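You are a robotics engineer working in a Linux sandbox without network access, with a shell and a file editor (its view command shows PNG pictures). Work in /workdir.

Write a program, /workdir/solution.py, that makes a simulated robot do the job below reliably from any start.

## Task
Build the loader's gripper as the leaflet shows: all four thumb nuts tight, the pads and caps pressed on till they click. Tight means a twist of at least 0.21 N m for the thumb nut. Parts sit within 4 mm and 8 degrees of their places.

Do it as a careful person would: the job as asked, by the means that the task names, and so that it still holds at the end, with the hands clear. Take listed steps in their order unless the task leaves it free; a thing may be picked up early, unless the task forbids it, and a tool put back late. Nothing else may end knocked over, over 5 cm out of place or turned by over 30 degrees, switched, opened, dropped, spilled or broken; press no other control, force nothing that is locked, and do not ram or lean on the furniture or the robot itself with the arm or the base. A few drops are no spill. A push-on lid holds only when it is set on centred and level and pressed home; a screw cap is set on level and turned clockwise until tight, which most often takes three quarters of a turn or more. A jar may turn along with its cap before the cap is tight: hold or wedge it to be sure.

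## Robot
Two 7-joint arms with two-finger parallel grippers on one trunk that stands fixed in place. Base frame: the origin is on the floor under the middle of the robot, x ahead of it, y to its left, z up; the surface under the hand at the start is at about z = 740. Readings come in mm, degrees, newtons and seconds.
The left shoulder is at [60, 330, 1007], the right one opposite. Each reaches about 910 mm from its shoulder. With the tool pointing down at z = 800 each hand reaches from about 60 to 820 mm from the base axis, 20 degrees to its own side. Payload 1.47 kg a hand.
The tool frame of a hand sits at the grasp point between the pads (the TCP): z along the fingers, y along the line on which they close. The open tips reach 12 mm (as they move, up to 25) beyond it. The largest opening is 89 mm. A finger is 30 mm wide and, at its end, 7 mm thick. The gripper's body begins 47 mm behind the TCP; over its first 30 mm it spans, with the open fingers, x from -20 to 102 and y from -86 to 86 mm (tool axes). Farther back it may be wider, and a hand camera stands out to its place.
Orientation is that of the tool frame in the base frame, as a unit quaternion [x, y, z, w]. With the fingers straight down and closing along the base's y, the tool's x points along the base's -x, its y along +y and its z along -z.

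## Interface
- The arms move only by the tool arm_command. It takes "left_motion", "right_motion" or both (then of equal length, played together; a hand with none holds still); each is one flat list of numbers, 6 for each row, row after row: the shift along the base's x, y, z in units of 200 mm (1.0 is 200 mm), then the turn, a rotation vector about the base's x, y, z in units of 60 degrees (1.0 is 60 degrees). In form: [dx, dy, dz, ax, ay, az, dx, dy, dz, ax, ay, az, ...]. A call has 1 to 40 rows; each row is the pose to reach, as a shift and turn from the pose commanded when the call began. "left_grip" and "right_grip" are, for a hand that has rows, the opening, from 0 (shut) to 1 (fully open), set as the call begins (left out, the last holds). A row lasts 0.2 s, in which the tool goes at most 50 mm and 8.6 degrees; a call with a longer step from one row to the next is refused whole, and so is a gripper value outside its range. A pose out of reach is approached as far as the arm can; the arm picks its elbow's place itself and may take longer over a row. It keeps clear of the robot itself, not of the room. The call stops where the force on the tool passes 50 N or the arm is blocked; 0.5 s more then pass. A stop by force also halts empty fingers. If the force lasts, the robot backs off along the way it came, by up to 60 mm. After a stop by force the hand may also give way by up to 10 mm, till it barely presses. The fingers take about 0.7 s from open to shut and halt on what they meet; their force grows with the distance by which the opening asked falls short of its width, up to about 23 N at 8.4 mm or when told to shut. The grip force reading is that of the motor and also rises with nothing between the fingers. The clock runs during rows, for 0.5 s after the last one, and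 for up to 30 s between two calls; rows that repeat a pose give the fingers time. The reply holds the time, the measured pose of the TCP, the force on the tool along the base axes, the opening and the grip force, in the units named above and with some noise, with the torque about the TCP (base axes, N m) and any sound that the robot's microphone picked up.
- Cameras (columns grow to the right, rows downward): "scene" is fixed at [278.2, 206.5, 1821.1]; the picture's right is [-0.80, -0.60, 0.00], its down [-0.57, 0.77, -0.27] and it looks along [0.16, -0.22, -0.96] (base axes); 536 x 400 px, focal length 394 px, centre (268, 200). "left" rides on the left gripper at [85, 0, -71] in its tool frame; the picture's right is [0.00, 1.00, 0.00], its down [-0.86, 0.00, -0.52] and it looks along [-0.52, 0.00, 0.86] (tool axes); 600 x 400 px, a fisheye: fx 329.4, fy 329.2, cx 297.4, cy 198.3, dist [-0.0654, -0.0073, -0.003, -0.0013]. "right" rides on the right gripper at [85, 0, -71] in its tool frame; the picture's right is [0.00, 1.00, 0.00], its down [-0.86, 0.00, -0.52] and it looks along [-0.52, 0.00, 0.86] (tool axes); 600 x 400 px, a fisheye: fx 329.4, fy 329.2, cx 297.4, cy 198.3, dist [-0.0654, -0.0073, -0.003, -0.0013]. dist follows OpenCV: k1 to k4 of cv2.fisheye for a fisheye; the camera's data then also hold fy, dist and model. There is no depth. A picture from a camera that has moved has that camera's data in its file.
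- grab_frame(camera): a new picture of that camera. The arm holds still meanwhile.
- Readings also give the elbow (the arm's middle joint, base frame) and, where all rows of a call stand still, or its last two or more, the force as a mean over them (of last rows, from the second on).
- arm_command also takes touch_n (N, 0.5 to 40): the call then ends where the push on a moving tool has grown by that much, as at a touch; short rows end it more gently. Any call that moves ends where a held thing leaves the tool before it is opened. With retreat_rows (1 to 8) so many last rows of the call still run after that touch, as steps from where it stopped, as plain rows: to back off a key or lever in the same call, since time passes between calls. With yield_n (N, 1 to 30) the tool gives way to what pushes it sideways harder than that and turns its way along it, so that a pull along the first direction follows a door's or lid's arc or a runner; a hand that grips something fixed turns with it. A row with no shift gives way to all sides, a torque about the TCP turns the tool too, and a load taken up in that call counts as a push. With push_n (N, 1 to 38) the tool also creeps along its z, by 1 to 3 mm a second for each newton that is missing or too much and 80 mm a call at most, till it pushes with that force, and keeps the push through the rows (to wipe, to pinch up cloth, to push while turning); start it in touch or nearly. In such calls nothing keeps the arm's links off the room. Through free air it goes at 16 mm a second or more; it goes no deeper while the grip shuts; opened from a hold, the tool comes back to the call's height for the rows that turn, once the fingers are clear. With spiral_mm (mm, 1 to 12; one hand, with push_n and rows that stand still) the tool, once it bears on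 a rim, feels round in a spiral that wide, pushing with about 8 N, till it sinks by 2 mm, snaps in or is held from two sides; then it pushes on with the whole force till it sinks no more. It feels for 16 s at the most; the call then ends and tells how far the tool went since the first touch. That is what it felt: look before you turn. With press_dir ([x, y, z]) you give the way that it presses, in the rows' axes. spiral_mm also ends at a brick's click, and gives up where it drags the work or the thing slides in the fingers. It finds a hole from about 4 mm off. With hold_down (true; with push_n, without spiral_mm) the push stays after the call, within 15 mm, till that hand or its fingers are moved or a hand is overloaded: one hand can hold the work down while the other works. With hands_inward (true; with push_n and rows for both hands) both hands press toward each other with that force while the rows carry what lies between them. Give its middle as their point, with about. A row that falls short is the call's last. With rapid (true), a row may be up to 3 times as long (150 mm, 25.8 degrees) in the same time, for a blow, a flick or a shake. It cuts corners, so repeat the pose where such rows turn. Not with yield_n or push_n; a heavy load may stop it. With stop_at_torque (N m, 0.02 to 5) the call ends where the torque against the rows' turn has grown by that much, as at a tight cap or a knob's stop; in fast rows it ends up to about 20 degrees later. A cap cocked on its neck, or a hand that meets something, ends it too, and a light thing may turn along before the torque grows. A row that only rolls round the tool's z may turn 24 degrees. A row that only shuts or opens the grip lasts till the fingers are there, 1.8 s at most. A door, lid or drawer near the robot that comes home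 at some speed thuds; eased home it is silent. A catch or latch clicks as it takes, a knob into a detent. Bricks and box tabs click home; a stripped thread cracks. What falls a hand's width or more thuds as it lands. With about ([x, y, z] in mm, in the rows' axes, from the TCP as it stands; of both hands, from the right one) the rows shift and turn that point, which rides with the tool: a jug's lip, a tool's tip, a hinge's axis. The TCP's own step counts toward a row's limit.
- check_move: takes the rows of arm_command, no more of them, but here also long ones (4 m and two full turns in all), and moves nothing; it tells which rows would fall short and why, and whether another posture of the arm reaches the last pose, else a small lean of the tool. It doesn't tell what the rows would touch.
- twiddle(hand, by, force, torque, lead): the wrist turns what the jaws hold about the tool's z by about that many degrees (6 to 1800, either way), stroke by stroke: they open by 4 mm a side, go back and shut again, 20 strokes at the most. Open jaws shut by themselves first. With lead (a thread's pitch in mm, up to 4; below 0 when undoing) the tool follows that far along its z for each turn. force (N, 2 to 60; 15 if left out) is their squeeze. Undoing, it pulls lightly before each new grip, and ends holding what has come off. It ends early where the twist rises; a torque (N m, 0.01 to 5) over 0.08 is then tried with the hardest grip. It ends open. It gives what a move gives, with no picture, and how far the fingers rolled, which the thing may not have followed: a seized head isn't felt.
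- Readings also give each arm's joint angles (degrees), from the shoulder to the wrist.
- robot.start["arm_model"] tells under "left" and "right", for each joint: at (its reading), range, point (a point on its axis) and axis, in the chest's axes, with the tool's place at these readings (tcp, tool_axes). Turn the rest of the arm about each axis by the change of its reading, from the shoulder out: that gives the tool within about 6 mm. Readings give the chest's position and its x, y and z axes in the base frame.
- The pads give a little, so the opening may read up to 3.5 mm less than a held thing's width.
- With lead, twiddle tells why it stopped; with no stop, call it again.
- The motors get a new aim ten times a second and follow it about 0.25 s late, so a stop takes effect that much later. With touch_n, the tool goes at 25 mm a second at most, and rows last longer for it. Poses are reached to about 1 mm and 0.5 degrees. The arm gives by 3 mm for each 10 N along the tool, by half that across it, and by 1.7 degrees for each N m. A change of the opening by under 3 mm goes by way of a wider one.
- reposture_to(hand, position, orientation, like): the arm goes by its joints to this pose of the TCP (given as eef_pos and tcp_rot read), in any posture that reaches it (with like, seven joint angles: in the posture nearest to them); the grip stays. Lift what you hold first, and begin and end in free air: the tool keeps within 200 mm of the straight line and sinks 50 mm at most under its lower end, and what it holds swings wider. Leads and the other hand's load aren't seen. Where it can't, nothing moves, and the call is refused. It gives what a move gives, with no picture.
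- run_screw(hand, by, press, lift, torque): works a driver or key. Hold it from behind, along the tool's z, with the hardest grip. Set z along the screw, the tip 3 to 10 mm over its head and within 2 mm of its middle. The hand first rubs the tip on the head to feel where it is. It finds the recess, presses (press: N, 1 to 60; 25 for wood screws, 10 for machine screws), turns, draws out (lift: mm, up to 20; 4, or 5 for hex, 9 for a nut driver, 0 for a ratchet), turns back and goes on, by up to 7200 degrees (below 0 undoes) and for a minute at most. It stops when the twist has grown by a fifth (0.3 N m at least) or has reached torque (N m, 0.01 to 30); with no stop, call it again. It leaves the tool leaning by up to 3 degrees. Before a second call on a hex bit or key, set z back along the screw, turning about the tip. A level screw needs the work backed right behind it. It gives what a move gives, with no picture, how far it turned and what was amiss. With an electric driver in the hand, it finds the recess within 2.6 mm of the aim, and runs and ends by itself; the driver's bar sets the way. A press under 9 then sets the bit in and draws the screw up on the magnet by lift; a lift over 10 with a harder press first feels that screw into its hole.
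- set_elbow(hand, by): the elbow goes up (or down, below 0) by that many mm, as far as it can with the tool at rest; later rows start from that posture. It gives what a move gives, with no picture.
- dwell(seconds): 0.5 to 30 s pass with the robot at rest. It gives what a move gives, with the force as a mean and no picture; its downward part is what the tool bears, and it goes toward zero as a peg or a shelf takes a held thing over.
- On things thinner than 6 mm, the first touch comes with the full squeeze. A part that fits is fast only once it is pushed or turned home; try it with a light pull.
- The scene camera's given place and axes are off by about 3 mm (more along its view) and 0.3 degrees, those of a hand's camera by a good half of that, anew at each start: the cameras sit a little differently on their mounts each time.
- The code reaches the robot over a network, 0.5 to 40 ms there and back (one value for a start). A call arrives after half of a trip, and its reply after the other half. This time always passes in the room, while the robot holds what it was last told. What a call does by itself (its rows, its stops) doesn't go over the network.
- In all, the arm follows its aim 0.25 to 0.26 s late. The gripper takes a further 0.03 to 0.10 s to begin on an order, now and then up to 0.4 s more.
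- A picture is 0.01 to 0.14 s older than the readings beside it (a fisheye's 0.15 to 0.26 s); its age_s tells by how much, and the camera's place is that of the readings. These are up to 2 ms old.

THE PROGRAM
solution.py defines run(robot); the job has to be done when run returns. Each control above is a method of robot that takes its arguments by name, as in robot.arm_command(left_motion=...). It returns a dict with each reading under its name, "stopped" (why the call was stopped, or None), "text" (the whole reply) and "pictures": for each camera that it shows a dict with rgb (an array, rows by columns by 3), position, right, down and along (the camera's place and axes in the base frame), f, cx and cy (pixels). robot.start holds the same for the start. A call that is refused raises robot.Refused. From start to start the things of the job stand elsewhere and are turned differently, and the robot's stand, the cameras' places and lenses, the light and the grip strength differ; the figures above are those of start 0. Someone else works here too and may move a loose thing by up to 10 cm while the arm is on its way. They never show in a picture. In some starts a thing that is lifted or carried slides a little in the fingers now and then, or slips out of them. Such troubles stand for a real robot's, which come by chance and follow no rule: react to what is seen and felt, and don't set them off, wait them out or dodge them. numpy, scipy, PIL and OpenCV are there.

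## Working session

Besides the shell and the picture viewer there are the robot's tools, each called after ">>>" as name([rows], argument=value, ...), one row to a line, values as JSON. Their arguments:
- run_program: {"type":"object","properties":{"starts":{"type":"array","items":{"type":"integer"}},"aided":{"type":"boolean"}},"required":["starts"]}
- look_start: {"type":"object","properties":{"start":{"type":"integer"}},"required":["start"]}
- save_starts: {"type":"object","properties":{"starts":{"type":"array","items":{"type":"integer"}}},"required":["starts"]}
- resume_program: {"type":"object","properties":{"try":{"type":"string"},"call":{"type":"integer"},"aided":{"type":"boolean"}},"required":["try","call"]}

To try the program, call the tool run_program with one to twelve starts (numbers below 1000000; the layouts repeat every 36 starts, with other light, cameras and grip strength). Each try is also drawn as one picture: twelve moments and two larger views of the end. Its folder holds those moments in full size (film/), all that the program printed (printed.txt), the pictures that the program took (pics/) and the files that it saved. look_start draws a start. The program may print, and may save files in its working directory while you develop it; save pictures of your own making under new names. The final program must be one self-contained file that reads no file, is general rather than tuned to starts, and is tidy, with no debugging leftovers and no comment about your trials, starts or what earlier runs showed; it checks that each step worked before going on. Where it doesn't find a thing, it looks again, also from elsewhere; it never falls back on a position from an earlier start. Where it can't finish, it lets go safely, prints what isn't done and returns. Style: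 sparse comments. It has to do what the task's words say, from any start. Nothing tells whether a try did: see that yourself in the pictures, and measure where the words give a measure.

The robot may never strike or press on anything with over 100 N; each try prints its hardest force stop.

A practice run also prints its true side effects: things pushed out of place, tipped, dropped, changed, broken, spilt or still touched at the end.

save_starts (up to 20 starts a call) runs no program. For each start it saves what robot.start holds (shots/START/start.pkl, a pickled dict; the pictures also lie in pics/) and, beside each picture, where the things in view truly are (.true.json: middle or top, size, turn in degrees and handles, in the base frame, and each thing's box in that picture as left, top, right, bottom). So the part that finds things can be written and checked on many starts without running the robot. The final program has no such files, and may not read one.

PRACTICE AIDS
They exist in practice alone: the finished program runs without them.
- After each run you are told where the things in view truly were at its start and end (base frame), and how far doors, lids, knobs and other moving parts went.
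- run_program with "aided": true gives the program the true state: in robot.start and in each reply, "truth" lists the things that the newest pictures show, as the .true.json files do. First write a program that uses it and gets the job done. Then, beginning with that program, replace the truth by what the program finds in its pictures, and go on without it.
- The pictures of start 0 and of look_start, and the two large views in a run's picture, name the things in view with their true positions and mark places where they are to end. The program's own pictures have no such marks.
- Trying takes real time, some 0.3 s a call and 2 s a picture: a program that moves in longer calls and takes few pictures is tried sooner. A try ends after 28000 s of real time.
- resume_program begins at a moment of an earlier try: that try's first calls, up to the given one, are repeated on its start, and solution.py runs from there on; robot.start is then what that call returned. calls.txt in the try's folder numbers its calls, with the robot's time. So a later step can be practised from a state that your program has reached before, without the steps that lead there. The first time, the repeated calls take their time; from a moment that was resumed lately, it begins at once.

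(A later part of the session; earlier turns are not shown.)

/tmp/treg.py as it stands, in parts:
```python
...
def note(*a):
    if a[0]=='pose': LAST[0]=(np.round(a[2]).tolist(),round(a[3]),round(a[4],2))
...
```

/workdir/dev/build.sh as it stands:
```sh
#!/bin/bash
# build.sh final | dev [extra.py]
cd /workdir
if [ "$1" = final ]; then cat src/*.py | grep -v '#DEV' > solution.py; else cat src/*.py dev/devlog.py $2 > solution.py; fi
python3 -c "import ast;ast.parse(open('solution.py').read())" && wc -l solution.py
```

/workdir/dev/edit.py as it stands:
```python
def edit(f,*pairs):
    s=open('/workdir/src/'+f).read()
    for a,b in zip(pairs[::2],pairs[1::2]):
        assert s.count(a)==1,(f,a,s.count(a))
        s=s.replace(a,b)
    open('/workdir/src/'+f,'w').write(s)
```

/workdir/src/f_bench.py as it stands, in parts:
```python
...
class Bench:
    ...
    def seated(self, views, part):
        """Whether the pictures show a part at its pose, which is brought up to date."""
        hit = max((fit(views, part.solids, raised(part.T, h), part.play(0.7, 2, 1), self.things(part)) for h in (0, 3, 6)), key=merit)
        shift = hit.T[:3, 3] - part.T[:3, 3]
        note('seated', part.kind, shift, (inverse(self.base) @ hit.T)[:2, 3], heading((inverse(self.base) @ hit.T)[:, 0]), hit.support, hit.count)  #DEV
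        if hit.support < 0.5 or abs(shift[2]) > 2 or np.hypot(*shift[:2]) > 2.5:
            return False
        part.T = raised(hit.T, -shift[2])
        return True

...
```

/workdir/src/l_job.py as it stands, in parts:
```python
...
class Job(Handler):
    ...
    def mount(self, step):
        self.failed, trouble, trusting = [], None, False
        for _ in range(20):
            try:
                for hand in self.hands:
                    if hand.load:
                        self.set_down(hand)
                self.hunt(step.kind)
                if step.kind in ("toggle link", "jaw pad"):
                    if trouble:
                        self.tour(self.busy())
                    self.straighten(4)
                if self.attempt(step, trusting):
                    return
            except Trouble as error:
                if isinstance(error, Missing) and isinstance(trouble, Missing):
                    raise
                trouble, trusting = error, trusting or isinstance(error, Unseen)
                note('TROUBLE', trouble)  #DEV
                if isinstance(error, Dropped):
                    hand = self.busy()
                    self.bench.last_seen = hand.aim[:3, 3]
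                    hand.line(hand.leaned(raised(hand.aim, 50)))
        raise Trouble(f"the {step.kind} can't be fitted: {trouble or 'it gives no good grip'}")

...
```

```bash
cd /workdir/dev; python3 - <<'E'
from edit import edit
edit('f_bench.py','abs(shift[2]) > 2 or','abs(shift[2]) > 2.8 or')
edit('l_job.py','''                note('TROUBLE', trouble)  #DEV
''','''                note('TROUBLE', trouble)  #DEV
                print(f"Trying again: {trouble}.")
''')
E
cd ..; dev/build.sh final; python3 dev/lint.py; diff solution.py old/solution_031.py; cp solution.py old/solution_032.py; cp -r src old/src_032; python3 -c "
L=[0,1,3,4,7,10,12,13,15,16,17,20]; print([11016+36*i+k for i,k in enumerate(L)], 11016%36)"
```

```text
2135 solution.py
unused def run
145 []
813c813
<         if hit.support < 0.5 or abs(shift[2]) > 2.8 or np.hypot(*shift[:2]) > 2.5:
---
>         if hit.support < 0.5 or abs(shift[2]) > 2 or np.hypot(*shift[:2]) > 2.5:
2083d2082
<                 print(f"Trying again: {trouble}.")
[11016, 11053, 11091, 11128, 11167, 11206, 11244, 11281, 11319, 11356, 11393, 11432] 0
```

>>> run_program(starts=[11016,11053,11091,11128,11167,11206,11244,11281,11319,11356,11393,11432])

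```text
start 11016: the program ran to its end; ended at 1566 s after 544 calls; force stops 0; side effects: none; picture: runs/032_start11016/film.png
truly, at the start (base frame, mm): air cylinder middle [676.0, 316.0, 761.0], turned 20.0 degrees; slide rail middle [727.0, 183.0, 745.0], turned -86.0 degrees; flanged bush middle [355.0, 386.0, 751.0], turned -68.0 degrees; finger lever middle [388.0, 117.0, 755.0], turned -109.0 degrees; toggle link middle [466.0, -237.0, 746.0], turned -158.0 degrees; spacer sleeve middle [689.0, -217.0, 749.0], turned -100.0 degrees; flanged bush middle [457.0, 325.0, 751.0], turned -179.0 degrees; finger lever middle [379.0, -149.0, 755.0], turned -79.0 degrees; toggle link middle [445.0, -378.0, 746.0], turned 162.0 degrees; spacer sleeve middle [479.0, -305.0, 749.0], turned 91.0 degrees; cover plate middle [586.0, -367.0, 745.0], turned 11.0 degrees; jaw pad middle [716.0, -72.0, 751.0], turned -23.0 degrees; port cap middle [461.0, -23.0, 753.0], turned 164.0 degrees; jaw pad middle [690.0, -134.0, 751.0], turned -22.0 degrees; port cap middle [516.0, 241.0, 753.0], turned -154.0 degrees; thumb nut middle [708.0, -350.0, 758.0], turned -156.0 degrees
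truly, at the end (base frame, mm): air cylinder middle [576.0, 88.0, 793.0], turned -90.0 degrees; slide rail middle [576.0, -99.0, 777.0], turned -90.0 degrees; flanged bush middle [611.0, -25.0, 783.0], turned -94.0 degrees; finger lever middle [606.0, -84.0, 797.0], turned -95.0 degrees; toggle link middle [549.0, 25.0, 800.0], turned -127.0 degrees; spacer sleeve middle [540.0, -25.0, 803.0], turned 95.0 degrees; flanged bush middle [540.0, -25.0, 783.0], turned 151.0 degrees; finger lever middle [545.0, -84.0, 797.0], turned -85.0 degrees; toggle link middle [601.0, 25.0, 800.0], turned -54.0 degrees; spacer sleeve middle [612.0, -25.0, 803.0], turned 91.0 degrees; cover plate middle [576.0, -11.0, 817.0], turned -90.0 degrees; jaw pad middle [553.0, -174.0, 805.0], turned 42.0 degrees; port cap middle [575.0, 131.0, 817.0], turned 45.0 degrees; jaw pad middle [598.0, -174.0, 805.0], turned 18.0 degrees; port cap middle [576.0, 87.0, 817.0], turned -169.0 degrees; thumb nut middle [535.0, 110.0, 802.0], turned 93.0 degrees
Trying again: the cover plate slipped out.
Trying again: the thumb nut slipped out.
The gripper is built.

start 11053: the program ran to its end; ended at 1487 s after 508 calls; force stops 0; side effects: none; picture: runs/032_start11053/film.png
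truly, at the start (base frame, mm): air cylinder middle [612.0, 331.0, 761.0], turned 86.0 degrees; slide rail middle [522.0, 286.0, 745.0], turned -171.0 degrees; flanged bush middle [419.0, 371.0, 751.0], turned -43.0 degrees; finger lever middle [418.0, 125.0, 755.0], turned -90.0 degrees; toggle link middle [706.0, -178.0, 746.0], turned -14.0 degrees; spacer sleeve middle [441.0, -280.0, 749.0], turned 143.0 degrees; flanged bush middle [496.0, 179.0, 751.0], turned 88.0 degrees; finger lever middle [370.0, -172.0, 755.0], turned 95.0 degrees; toggle link middle [449.0, -75.0, 746.0], turned 121.0 degrees; spacer sleeve middle [449.0, -226.0, 749.0], turned 81.0 degrees; cover plate middle [644.0, -384.0, 745.0], turned 114.0 degrees; jaw pad middle [733.0, -106.0, 751.0], turned -24.0 degrees; port cap middle [459.0, 9.0, 753.0], turned -37.0 degrees; jaw pad middle [484.0, -172.0, 751.0], turned 138.0 degrees; port cap middle [374.0, 105.0, 753.0], turned 11.0 degrees; thumb nut middle [748.0, -485.0, 758.0], turned 160.0 degrees
truly, at the end (base frame, mm): air cylinder middle [575.0, 90.0, 793.0], turned -90.0 degrees; slide rail middle [576.0, -98.0, 777.0], turned -90.0 degrees; flanged bush middle [539.0, -24.0, 783.0], turned -84.0 degrees; finger lever middle [607.0, -84.0, 797.0], turned -94.0 degrees; toggle link middle [601.0, 26.0, 800.0], turned -55.0 degrees; spacer sleeve middle [611.0, -24.0, 803.0], turned 158.0 degrees; flanged bush middle [611.0, -25.0, 783.0], turned -2.0 degrees; finger lever middle [545.0, -83.0, 797.0], turned -84.0 degrees; toggle link middle [549.0, 26.0, 800.0], turned -126.0 degrees; spacer sleeve middle [539.0, -25.0, 803.0], turned 95.0 degrees; cover plate middle [575.0, -10.0, 817.0], turned -90.0 degrees; jaw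 pad middle [554.0, -173.0, 805.0], turned 26.0 degrees; port cap middle [575.0, 89.0, 817.0], turned 23.0 degrees; jaw pad middle [600.0, -175.0, 805.0], turned 43.0 degrees; port cap middle [575.0, 133.0, 817.0], turned -109.0 degrees; thumb nut middle [611.0, -25.0, 840.0], turned 91.0 degrees
The gripper is built.

start 11091: the program ran to its end; ended at 1541 s after 548 calls; force stops 0; side effects: none; picture: runs/032_start11091/film.png
truly, at the start (base frame, mm): air cylinder middle [664.0, 443.0, 761.0], turned 19.0 degrees; slide rail middle [395.0, -49.0, 745.0], turned 142.0 degrees; flanged bush middle [493.0, 412.0, 751.0], turned -99.0 degrees; finger lever middle [388.0, 200.0, 755.0], turned 65.0 degrees; toggle link middle [362.0, -173.0, 746.0], turned 65.0 degrees; spacer sleeve middle [345.0, -284.0, 749.0], turned -153.0 degrees; flanged bush middle [380.0, 364.0, 751.0], turned 11.0 degrees; finger lever middle [297.0, -101.0, 755.0], turned -92.0 degrees; toggle link middle [616.0, -353.0, 746.0], turned -141.0 degrees; spacer sleeve middle [397.0, -319.0, 749.0], turned -92.0 degrees; cover plate middle [633.0, -242.0, 745.0], turned -72.0 degrees; jaw pad middle [422.0, -407.0, 751.0], turned 128.0 degrees; port cap middle [704.0, 241.0, 753.0], turned 85.0 degrees; jaw pad middle [529.0, -391.0, 751.0], turned -118.0 degrees; port cap middle [634.0, 168.0, 753.0], turned -45.0 degrees; thumb nut middle [298.0, -294.0, 758.0], turned 172.0 degrees
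truly, at the end (base frame, mm): air cylinder middle [525.0, 139.0, 793.0], turned -90.0 degrees; slide rail middle [526.0, -49.0, 777.0], turned 90.0 degrees; flanged bush middle [561.0, 25.0, 783.0], turned -144.0 degrees; finger lever middle [556.0, -35.0, 797.0], turned -95.0 degrees; toggle link middle [499.0, 75.0, 800.0], turned 54.0 degrees; spacer sleeve middle [490.0, 25.0, 803.0], turned 148.0 degrees; flanged bush middle [489.0, 25.0, 783.0], turned -41.0 degrees; finger lever middle [495.0, -34.0, 797.0], turned -85.0 degrees; toggle link middle [552.0, 74.0, 800.0], turned 125.0 degrees; spacer sleeve middle [561.0, 25.0, 803.0], turned 103.0 degrees; cover plate middle [526.0, 39.0, 817.0], turned -90.0 degrees; jaw pad middle [549.0, -125.0, 805.0], turned -177.0 degrees; port cap middle [525.0, 138.0, 817.0], turned 70.0 degrees; jaw pad middle [503.0, -125.0, 805.0], turned -39.0 degrees; port cap middle [525.0, 182.0, 817.0], turned 75.0 degrees; thumb nut middle [489.0, 25.0, 840.0], turned 158.0 degrees
The gripper is built.

start 11128: the program ran to its end; ended at 1449 s after 477 calls; force stops 0; side effects: none; picture: runs/032_start11128/film.png
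truly, at the start (base frame, mm): air cylinder middle [711.0, 305.0, 761.0], turned 78.0 degrees; slide rail middle [531.0, 211.0, 745.0], turned -28.0 degrees; flanged bush middle [426.0, 199.0, 751.0], turned 46.0 degrees; finger lever middle [328.0, 184.0, 755.0], turned -70.0 degrees; toggle link middle [663.0, 0.0, 746.0], turned 167.0 degrees; spacer sleeve middle [415.0, -200.0, 749.0], turned -51.0 degrees; flanged bush middle [566.0, 369.0, 751.0], turned -86.0 degrees; finger lever middle [370.0, -222.0, 755.0], turned -92.0 degrees; toggle link middle [351.0, -26.0, 746.0], turned -174.0 degrees; spacer sleeve middle [436.0, -532.0, 749.0], turned -38.0 degrees; cover plate middle [522.0, -378.0, 745.0], turned 112.0 degrees; jaw pad middle [374.0, -413.0, 751.0], turned -177.0 degrees; port cap middle [504.0, 379.0, 753.0], turned -154.0 degrees; jaw pad middle [688.0, -438.0, 751.0], turned -25.0 degrees; port cap middle [469.0, 315.0, 753.0], turned 132.0 degrees; thumb nut middle [425.0, -484.0, 758.0], turned -80.0 degrees
truly, at the end (base frame, mm): air cylinder middle [526.0, 39.0, 793.0], turned -90.0 degrees; slide rail middle [526.0, -148.0, 777.0], turned 90.0 degrees; finger lever middle [556.0, -135.0, 797.0], turned -95.0 degrees; toggle link middle [499.0, -25.0, 800.0], turned -127.0 degrees; spacer sleeve middle [490.0, -75.0, 803.0], turned -36.0 degrees; flanged bush middle [561.0, -75.0, 783.0], turned -132.0 degrees; finger lever middle [495.0, -134.0, 797.0], turned -85.0 degrees; toggle link middle [552.0, -26.0, 800.0], turned 125.0 degrees; spacer sleeve middle [561.0, -75.0, 803.0], turned 7.0 degrees; cover plate middle [525.0, -60.0, 817.0], turned -90.0 degrees; jaw pad middle [503.0, -224.0, 805.0], turned -97.0 degrees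; port cap middle [526.0, 38.0, 817.0], turned 162.0 degrees; jaw pad middle [548.0, -225.0, 805.0], turned 90.0 degrees; port cap middle [526.0, 82.0, 817.0], turned -18.0 degrees; thumb nut middle [565.0, 60.0, 802.0], turned -179.0 degrees; thumb nut middle [485.0, 60.0, 802.0], turned -29.0 degrees
The gripper is built.

start 11167: the program ran to its end; ended at 1557 s after 543 calls; force stops 0; side effects: none; picture: runs/032_start11167/film.png
truly, at the start (base frame, mm): air cylinder middle [686.0, 385.0, 761.0], turned 21.0 degrees; slide rail middle [431.0, 366.0, 745.0], turned 26.0 degrees; flanged bush middle [579.0, 243.0, 751.0], turned -68.0 degrees; finger lever middle [390.0, 153.0, 755.0], turned -114.0 degrees; toggle link middle [681.0, 17.0, 746.0], turned 39.0 degrees; spacer sleeve middle [676.0, -212.0, 749.0], turned -7.0 degrees; flanged bush middle [686.0, 74.0, 751.0], turned 61.0 degrees; finger lever middle [387.0, -231.0, 755.0], turned -93.0 degrees; toggle link middle [456.0, -108.0, 746.0], turned -108.0 degrees; spacer sleeve middle [396.0, -97.0, 749.0], turned 176.0 degrees; cover plate middle [466.0, -278.0, 745.0], turned -179.0 degrees; jaw pad middle [683.0, -438.0, 751.0], turned 12.0 degrees; port cap middle [643.0, 199.0, 753.0], turned 140.0 degrees; jaw pad middle [590.0, -266.0, 751.0], turned -3.0 degrees; port cap middle [499.0, 186.0, 753.0], turned 92.0 degrees; thumb nut middle [474.0, -441.0, 758.0], turned -100.0 degrees
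truly, at the end (base frame, mm): air cylinder middle [575.0, 89.0, 793.0], turned -90.0 degrees; slide rail middle [576.0, -99.0, 777.0], turned 90.0 degrees; flanged bush middle [611.0, -25.0, 783.0], turned -98.0 degrees; finger lever middle [606.0, -85.0, 797.0], turned -95.0 degrees; toggle link middle [549.0, 25.0, 800.0], turned -125.0 degrees; spacer sleeve middle [611.0, -25.0, 803.0], turned -68.0 degrees; flanged bush middle [539.0, -25.0, 783.0], turned -14.0 degrees; finger lever middle [544.0, -84.0, 797.0], turned -85.0 degrees; toggle link middle [601.0, 24.0, 800.0], turned 127.0 degrees; spacer sleeve middle [539.0, -26.0, 803.0], turned 177.0 degrees; cover plate middle [576.0, -11.0, 817.0], turned -90.0 degrees; jaw pad middle [599.0, -175.0, 805.0], turned 52.0 degrees; port cap middle [575.0, 88.0, 817.0], turned 111.0 degrees; jaw pad middle [552.0, -175.0, 805.0], turned 107.0 degrees; port cap middle [575.0, 132.0, 817.0], turned -118.0 degrees; thumb nut middle [535.0, 110.0, 802.0], turned 147.0 degrees
Trying again: the fingers missed.
Trying again: the thumb nut isn't where it was.
The gripper is built.

start 11206: the program ran to its end; ended at 1467 s after 510 calls; force stops 0; side effects: none; picture: runs/032_start11206/film.png
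truly, at the start (base frame, mm): air cylinder middle [711.0, 266.0, 761.0], turned -48.0 degrees; slide rail middle [571.0, 359.0, 745.0], turned -30.0 degrees; flanged bush middle [513.0, 262.0, 751.0], turned -87.0 degrees; finger lever middle [375.0, 123.0, 755.0], turned -87.0 degrees; toggle link middle [442.0, 101.0, 746.0], turned 112.0 degrees; spacer sleeve middle [489.0, -423.0, 749.0], turned -66.0 degrees; flanged bush middle [664.0, 372.0, 751.0], turned -143.0 degrees; finger lever middle [385.0, -150.0, 755.0], turned -90.0 degrees; toggle link middle [391.0, -320.0, 746.0], turned -92.0 degrees; spacer sleeve middle [427.0, -523.0, 749.0], turned 139.0 degrees; cover plate middle [710.0, -104.0, 745.0], turned -14.0 degrees; jaw pad middle [435.0, 10.0, 751.0], turned -73.0 degrees; port cap middle [345.0, 360.0, 753.0], turned 88.0 degrees; jaw pad middle [595.0, -271.0, 751.0], turned -41.0 degrees; port cap middle [446.0, 303.0, 753.0], turned -113.0 degrees; thumb nut middle [547.0, -453.0, 758.0], turned 36.0 degrees
truly, at the end (base frame, mm): air cylinder middle [575.0, 88.0, 793.0], turned -90.0 degrees; slide rail middle [576.0, -99.0, 777.0], turned -90.0 degrees; flanged bush middle [539.0, -25.0, 783.0], turned -118.0 degrees; finger lever middle [605.0, -85.0, 797.0], turned -95.0 degrees; toggle link middle [550.0, 24.0, 800.0], turned 56.0 degrees; spacer sleeve middle [611.0, -25.0, 803.0], turned 144.0 degrees; flanged bush middle [611.0, -26.0, 783.0], turned 171.0 degrees; finger lever middle [545.0, -85.0, 797.0], turned -85.0 degrees; toggle link middle [601.0, 24.0, 800.0], turned -55.0 degrees; spacer sleeve middle [539.0, -26.0, 803.0], turned -161.0 degrees; cover plate middle [576.0, -11.0, 817.0], turned -90.0 degrees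; jaw pad middle [552.0, -175.0, 805.0], turned -38.0 degrees; port cap middle [575.0, 87.0, 817.0], turned 58.0 degrees; jaw pad middle [598.0, -176.0, 805.0], turned -31.0 degrees; port cap middle [575.0, 131.0, 817.0], turned -83.0 degrees; thumb nut middle [615.0, 110.0, 802.0], turned -74.0 degrees
Trying again: the air cylinder isn't where it was.
The gripper is built.

start 11244: the program ran to its end; ended at 2485 s after 1089 calls; force stops 0; side effects: none; picture: runs/032_start11244/film.png
truly, at the start (base frame, mm): air cylinder middle [353.0, 325.0, 761.0], turned -138.0 degrees; slide rail middle [410.0, 10.0, 745.0], turned -23.0 degrees; flanged bush middle [400.0, 116.0, 751.0], turned 180.0 degrees; finger lever middle [353.0, 71.0, 755.0], turned -90.0 degrees; toggle link middle [314.0, 45.0, 746.0], turned 92.0 degrees; spacer sleeve middle [324.0, -170.0, 749.0], turned -11.0 degrees; flanged bush middle [631.0, 137.0, 751.0], turned -36.0 degrees; finger lever middle [396.0, -200.0, 755.0], turned -90.0 degrees; toggle link middle [440.0, -225.0, 746.0], turned 102.0 degrees; spacer sleeve middle [708.0, -366.0, 749.0], turned 153.0 degrees; cover plate middle [550.0, -421.0, 745.0], turned -74.0 degrees; jaw pad middle [329.0, -463.0, 751.0], turned 47.0 degrees; port cap middle [636.0, 234.0, 753.0], turned 124.0 degrees; jaw pad middle [450.0, -376.0, 751.0], turned 49.0 degrees; port cap middle [507.0, 308.0, 753.0], turned 1.0 degrees; thumb nut middle [518.0, -518.0, 758.0], turned -157.0 degrees
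truly, at the end (base frame, mm): air cylinder middle [525.0, 39.0, 793.0], turned -90.0 degrees; slide rail middle [525.0, -149.0, 777.0], turned -90.0 degrees; finger lever middle [533.0, -126.0, 804.0], turned -120.0 degrees; toggle link middle [500.0, -25.0, 800.0], turned -121.0 degrees; spacer sleeve middle [489.0, -75.0, 803.0], turned 155.0 degrees; finger lever middle [489.0, -135.0, 797.0], turned -90.0 degrees; toggle link middle [553.0, -21.0, 800.0], turned -44.0 degrees; spacer sleeve middle [560.0, -75.0, 804.0], turned -175.0 degrees; cover plate middle [525.0, -60.0, 818.0], turned -90.0 degrees; jaw pad middle [329.0, -463.0, 751.0], turned 47.0 degrees; port cap middle [636.0, 234.0, 753.0], turned 124.0 degrees; jaw pad middle [450.0, -376.0, 751.0], turned 49.0 degrees; port cap middle [507.0, 308.0, 753.0], turned 1.0 degrees; thumb nut middle [565.0, 60.0, 802.0], turned 94.0 degrees; thumb nut middle [561.0, -75.0, 841.0], turned 22.0 degrees; thumb nut middle [485.0, 60.0, 802.0], turned -32.0 degrees
Trying again: the toggle link isn't seen in its seat.
Trying again: the cover plate slipped out.
Trying again: the thumb nut slipped out.
Stopped: the thumb nut can't be fitted: the thumb nut slipped out.
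Not fitted: thumb nut, port cap, port cap, jaw pad, jaw pad

start 11281: the program ran to its end; ended at 1511 s after 505 calls; force stops 0; side effects: none; picture: runs/032_start11281/film.png
truly, at the start (base frame, mm): air cylinder middle [345.0, 252.0, 761.0], turned -12.0 degrees; slide rail middle [648.0, 181.0, 745.0], turned -84.0 degrees; flanged bush middle [656.0, -51.0, 751.0], turned 164.0 degrees; finger lever middle [382.0, 146.0, 755.0], turned 7.0 degrees; toggle link middle [388.0, -27.0, 746.0], turned 68.0 degrees; spacer sleeve middle [642.0, -412.0, 749.0], turned -165.0 degrees; flanged bush middle [350.0, 373.0, 751.0], turned -168.0 degrees; finger lever middle [399.0, -187.0, 755.0], turned 60.0 degrees; toggle link middle [723.0, -411.0, 746.0], turned -9.0 degrees; spacer sleeve middle [327.0, -537.0, 749.0], turned -29.0 degrees; cover plate middle [480.0, -389.0, 745.0], turned 165.0 degrees; jaw pad middle [325.0, -352.0, 751.0], turned 11.0 degrees; port cap middle [298.0, -123.0, 753.0], turned 111.0 degrees; jaw pad middle [291.0, -300.0, 751.0], turned 4.0 degrees; port cap middle [447.0, 314.0, 753.0], turned 54.0 degrees; thumb nut middle [636.0, -331.0, 758.0], turned 9.0 degrees
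truly, at the end (base frame, mm): air cylinder middle [525.0, 39.0, 793.0], turned -90.0 degrees; slide rail middle [526.0, -149.0, 777.0], turned -90.0 degrees; finger lever middle [494.0, -135.0, 797.0], turned -85.0 degrees; toggle link middle [500.0, -25.0, 800.0], turned 56.0 degrees; spacer sleeve middle [489.0, -75.0, 803.0], turned 45.0 degrees; flanged bush middle [561.0, -76.0, 783.0], turned 147.0 degrees; finger lever middle [556.0, -135.0, 797.0], turned -94.0 degrees; toggle link middle [551.0, -26.0, 800.0], turned 124.0 degrees; spacer sleeve middle [561.0, -75.0, 803.0], turned 31.0 degrees; cover plate middle [525.0, -61.0, 817.0], turned -90.0 degrees; jaw pad middle [549.0, -226.0, 805.0], turned 141.0 degrees; port cap middle [525.0, 82.0, 817.0], turned -82.0 degrees; jaw pad middle [502.0, -225.0, 805.0], turned 98.0 degrees; port cap middle [525.0, 38.0, 817.0], turned 38.0 degrees; thumb nut middle [561.0, -75.0, 840.0], turned 11.0 degrees; thumb nut middle [565.0, 60.0, 802.0], turned -141.0 degrees
The gripper is built.

start 11319: the program ran to its end; ended at 1484 s after 507 calls; force stops 0; side effects: none; picture: runs/032_start11319/film.png
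truly, at the start (base frame, mm): air cylinder middle [591.0, 326.0, 761.0], turned 38.0 degrees; slide rail middle [505.0, 433.0, 745.0], turned -95.0 degrees; flanged bush middle [448.0, 73.0, 751.0], turned -99.0 degrees; finger lever middle [379.0, 132.0, 755.0], turned -89.0 degrees; toggle link middle [364.0, -341.0, 746.0], turned 87.0 degrees; spacer sleeve middle [451.0, -92.0, 749.0], turned 137.0 degrees; flanged bush middle [432.0, 141.0, 751.0], turned -114.0 degrees; finger lever middle [354.0, -119.0, 755.0], turned -91.0 degrees; toggle link middle [420.0, -234.0, 746.0], turned 61.0 degrees; spacer sleeve middle [602.0, -338.0, 749.0], turned 11.0 degrees; cover plate middle [756.0, -363.0, 745.0], turned -147.0 degrees; jaw pad middle [509.0, -436.0, 751.0], turned -77.0 degrees; port cap middle [506.0, 225.0, 753.0], turned -23.0 degrees; jaw pad middle [459.0, -374.0, 751.0], turned 180.0 degrees; port cap middle [397.0, 293.0, 753.0], turned -143.0 degrees; thumb nut middle [654.0, -470.0, 758.0], turned -145.0 degrees
truly, at the end (base frame, mm): air cylinder middle [575.0, 88.0, 793.0], turned -90.0 degrees; slide rail middle [576.0, -99.0, 777.0], turned -90.0 degrees; flanged bush middle [539.0, -25.0, 783.0], turned -57.0 degrees; finger lever middle [544.0, -84.0, 797.0], turned -85.0 degrees; toggle link middle [601.0, 24.0, 800.0], turned 125.0 degrees; spacer sleeve middle [539.0, -25.0, 803.0], turned 137.0 degrees; flanged bush middle [611.0, -26.0, 783.0], turned -130.0 degrees; finger lever middle [606.0, -85.0, 797.0], turned -94.0 degrees; toggle link middle [549.0, 25.0, 800.0], turned 53.0 degrees; spacer sleeve middle [611.0, -24.0, 803.0], turned -152.0 degrees; cover plate middle [576.0, -11.0, 817.0], turned -90.0 degrees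; jaw pad middle [599.0, -176.0, 805.0], turned -22.0 degrees; port cap middle [576.0, 131.0, 817.0], turned -172.0 degrees; jaw pad middle [553.0, -174.0, 805.0], turned -100.0 degrees; port cap middle [575.0, 87.0, 817.0], turned -16.0 degrees; thumb nut middle [535.0, 110.0, 802.0], turned -29.0 degrees
Trying again: the air cylinder isn't where it was.
Trying again: the finger lever slipped out.
The gripper is built.

start 11356: the program ran to its end; ended at 1471 s after 511 calls; force stops 0; side effects: none; picture: runs/032_start11356/film.png
truly, at the start (base frame, mm): air cylinder middle [541.0, 284.0, 761.0], turned 30.0 degrees; slide rail middle [391.0, 189.0, 745.0], turned 177.0 degrees; flanged bush middle [362.0, 283.0, 751.0], turned 21.0 degrees; finger lever middle [314.0, 150.0, 755.0], turned -90.0 degrees; toggle link middle [654.0, 81.0, 746.0], turned 59.0 degrees; spacer sleeve middle [694.0, -179.0, 749.0], turned 68.0 degrees; flanged bush middle [359.0, 422.0, 751.0], turned -41.0 degrees; finger lever middle [330.0, -366.0, 755.0], turned -82.0 degrees; toggle link middle [636.0, -39.0, 746.0], turned 66.0 degrees; spacer sleeve middle [421.0, -112.0, 749.0], turned -120.0 degrees; cover plate middle [589.0, -235.0, 745.0], turned -161.0 degrees; jaw pad middle [501.0, -238.0, 751.0], turned 62.0 degrees; port cap middle [420.0, -72.0, 753.0], turned 153.0 degrees; jaw pad middle [365.0, 100.0, 751.0], turned -72.0 degrees; port cap middle [661.0, 210.0, 753.0], turned 161.0 degrees; thumb nut middle [402.0, -187.0, 758.0], turned -44.0 degrees
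truly, at the end (base frame, mm): air cylinder middle [526.0, 139.0, 793.0], turned -90.0 degrees; slide rail middle [525.0, -49.0, 777.0], turned -90.0 degrees; flanged bush middle [561.0, 24.0, 783.0], turned -15.0 degrees; finger lever middle [556.0, -35.0, 797.0], turned -95.0 degrees; toggle link middle [499.0, 75.0, 800.0], turned -126.0 degrees; spacer sleeve middle [561.0, 26.0, 803.0], turned -113.0 degrees; finger lever middle [494.0, -34.0, 797.0], turned -85.0 degrees; toggle link middle [552.0, 74.0, 800.0], turned -55.0 degrees; spacer sleeve middle [489.0, 25.0, 803.0], turned -120.0 degrees; cover plate middle [526.0, 39.0, 817.0], turned -90.0 degrees; jaw pad middle [502.0, -124.0, 805.0], turned 126.0 degrees; port cap middle [526.0, 138.0, 817.0], turned 138.0 degrees; jaw pad middle [548.0, -125.0, 805.0], turned -77.0 degrees; port cap middle [525.0, 182.0, 817.0], turned -168.0 degrees; thumb nut middle [489.0, 25.0, 840.0], turned -56.0 degrees; thumb nut middle [485.0, 160.0, 802.0], turned -81.0 degrees
Trying again: the flanged bush slipped out.
The gripper is built.

start 11393: the program ran to its end; ended at 1457 s after 508 calls; force stops 0; side effects: none; picture: runs/032_start11393/film.png
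truly, at the start (base frame, mm): air cylinder middle [555.0, 224.0, 761.0], turned -124.0 degrees; slide rail middle [435.0, 205.0, 745.0], turned -172.0 degrees; flanged bush middle [499.0, 331.0, 751.0], turned -153.0 degrees; finger lever middle [338.0, 167.0, 755.0], turned 98.0 degrees; toggle link middle [377.0, -127.0, 746.0], turned 83.0 degrees; spacer sleeve middle [322.0, -441.0, 749.0], turned 169.0 degrees; flanged bush middle [406.0, 307.0, 751.0], turned -10.0 degrees; finger lever middle [315.0, -200.0, 755.0], turned -89.0 degrees; toggle link middle [330.0, -58.0, 746.0], turned -26.0 degrees; spacer sleeve middle [397.0, -327.0, 749.0], turned 24.0 degrees; cover plate middle [490.0, -510.0, 745.0], turned 35.0 degrees; jaw pad middle [633.0, -530.0, 751.0], turned 92.0 degrees; port cap middle [341.0, 9.0, 753.0], turned -175.0 degrees; jaw pad middle [620.0, -477.0, 751.0], turned -91.0 degrees; port cap middle [390.0, 10.0, 753.0], turned 166.0 degrees; thumb nut middle [540.0, -416.0, 758.0], turned -174.0 degrees
truly, at the end (base frame, mm): air cylinder middle [526.0, 38.0, 793.0], turned -90.0 degrees; slide rail middle [526.0, -149.0, 777.0], turned -90.0 degrees; flanged bush middle [489.0, -75.0, 783.0], turned 170.0 degrees; finger lever middle [556.0, -133.0, 797.0], turned -95.0 degrees; toggle link middle [552.0, -25.0, 800.0], turned -53.0 degrees; spacer sleeve middle [561.0, -75.0, 803.0], turned -146.0 degrees; flanged bush middle [561.0, -75.0, 783.0], turned -42.0 degrees; finger lever middle [495.0, -134.0, 797.0], turned -85.0 degrees; toggle link middle [500.0, -25.0, 800.0], turned 53.0 degrees; spacer sleeve middle [489.0, -74.0, 803.0], turned 54.0 degrees; cover plate middle [526.0, -60.0, 817.0], turned -90.0 degrees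; jaw pad middle [549.0, -224.0, 805.0], turned 132.0 degrees; port cap middle [526.0, 37.0, 817.0], turned -55.0 degrees; jaw pad middle [502.0, -224.0, 805.0], turned -11.0 degrees; port cap middle [526.0, 81.0, 817.0], turned -44.0 degrees; thumb nut middle [565.0, 60.0, 802.0], turned 70.0 degrees
Trying again: the flanged bush isn't where it was.
The gripper is built.

start 11432: the program ran to its end; ended at 1515 s after 528 calls; force stops 0; side effects: none; picture: runs/032_start11432/film.png
truly, at the start (base frame, mm): air cylinder middle [618.0, 273.0, 761.0], turned -70.0 degrees; slide rail middle [452.0, 336.0, 745.0], turned 55.0 degrees; flanged bush middle [356.0, 286.0, 751.0], turned -23.0 degrees; finger lever middle [470.0, 152.0, 755.0], turned -10.0 degrees; toggle link middle [410.0, 75.0, 746.0], turned -124.0 degrees; spacer sleeve middle [388.0, -406.0, 749.0], turned 21.0 degrees; flanged bush middle [521.0, 224.0, 751.0], turned -5.0 degrees; finger lever middle [335.0, -176.0, 755.0], turned -79.0 degrees; toggle link middle [486.0, -370.0, 746.0], turned 3.0 degrees; spacer sleeve middle [428.0, -583.0, 749.0], turned 155.0 degrees; cover plate middle [619.0, -362.0, 745.0], turned 36.0 degrees; jaw pad middle [618.0, -84.0, 751.0], turned -95.0 degrees; port cap middle [314.0, 348.0, 753.0], turned -108.0 degrees; jaw pad middle [654.0, -259.0, 751.0], turned 9.0 degrees; port cap middle [327.0, 115.0, 753.0], turned 155.0 degrees; thumb nut middle [414.0, -232.0, 758.0], turned 55.0 degrees
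truly, at the end (base frame, mm): air cylinder middle [525.0, 38.0, 793.0], turned -90.0 degrees; slide rail middle [526.0, -149.0, 777.0], turned 90.0 degrees; flanged bush middle [561.0, -75.0, 783.0], turned -52.0 degrees; finger lever middle [495.0, -135.0, 797.0], turned -85.0 degrees; toggle link middle [500.0, -26.0, 800.0], turned -124.0 degrees; spacer sleeve middle [562.0, -75.0, 803.0], turned 49.0 degrees; finger lever middle [556.0, -135.0, 797.0], turned -95.0 degrees; toggle link middle [552.0, -25.0, 800.0], turned 127.0 degrees; spacer sleeve middle [489.0, -75.0, 803.0], turned 17.0 degrees; cover plate middle [526.0, -61.0, 817.0], turned -90.0 degrees; jaw pad middle [503.0, -225.0, 805.0], turned -74.0 degrees; port cap middle [525.0, 37.0, 817.0], turned -139.0 degrees; jaw pad middle [549.0, -225.0, 805.0], turned 18.0 degrees; port cap middle [525.0, 81.0, 817.0], turned 36.0 degrees; thumb nut middle [561.0, -75.0, 840.0], turned 27.0 degrees; thumb nut middle [485.0, 60.0, 802.0], turned -156.0 degrees
The gripper is built.
```

```bash
cd /workdir; cmp solution.py old/solution_032.py && echo same; cat runs/032_start11244/printed.txt; ls runs/032_start11244/pics | wc -l
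```

```text
same
Trying again: the toggle link isn't seen in its seat.
Trying again: the cover plate slipped out.
Trying again: the thumb nut slipped out.
Stopped: the thumb nut can't be fitted: the thumb nut slipped out.
Not fitted: thumb nut, port cap, port cap, jaw pad, jaw pad
580
```

View /workdir/runs/032_start11244/film.png

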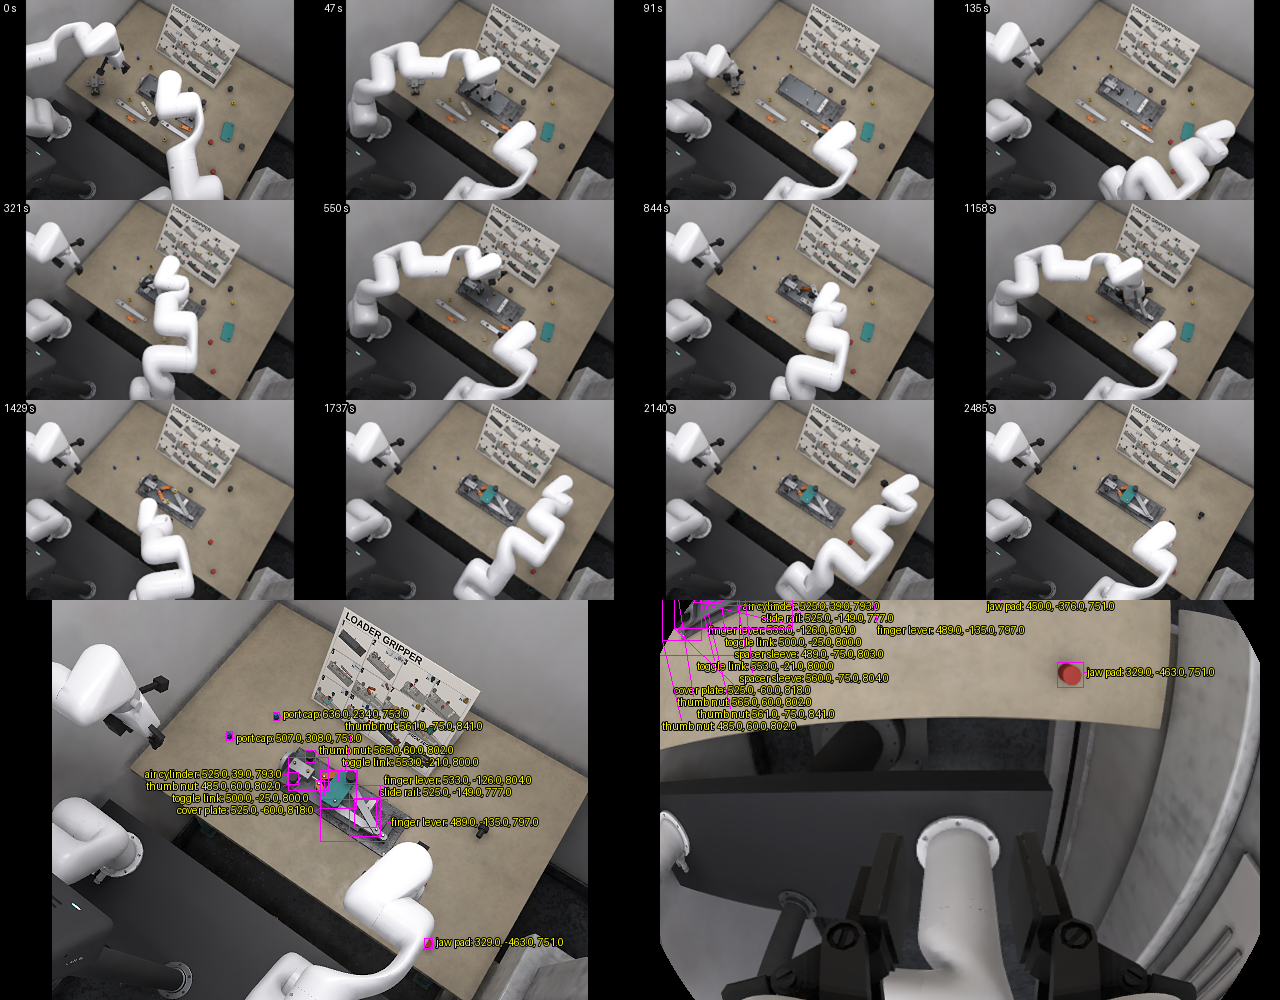

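```bash
cd /workdir; ls; ls runs | tail -15; cmp solution.py old/solution_032.py && echo same; wc -l src/*
```

```text
dev
old
pics
runs
shots
solution.py
src
start0
v
031_start10364
031_start10401
031_start10412
032_start11016
032_start11053
032_start11091
032_start11128
032_start11167
032_start11206
032_start11244
032_start11281
032_start11319
032_start11356
032_start11393
032_start11432
same
    90 src/a_head.py
   165 src/b_solid.py
    89 src/c_models.py
   176 src/d_view.py
   138 src/e_find.py
   214 src/f_bench.py
   158 src/g_stray.py
   205 src/h_hand.py
   159 src/i_mover.py
   249 src/j_grips.py
   125 src/k_lookout.py
   407 src/l_job.py
  2175 total
```

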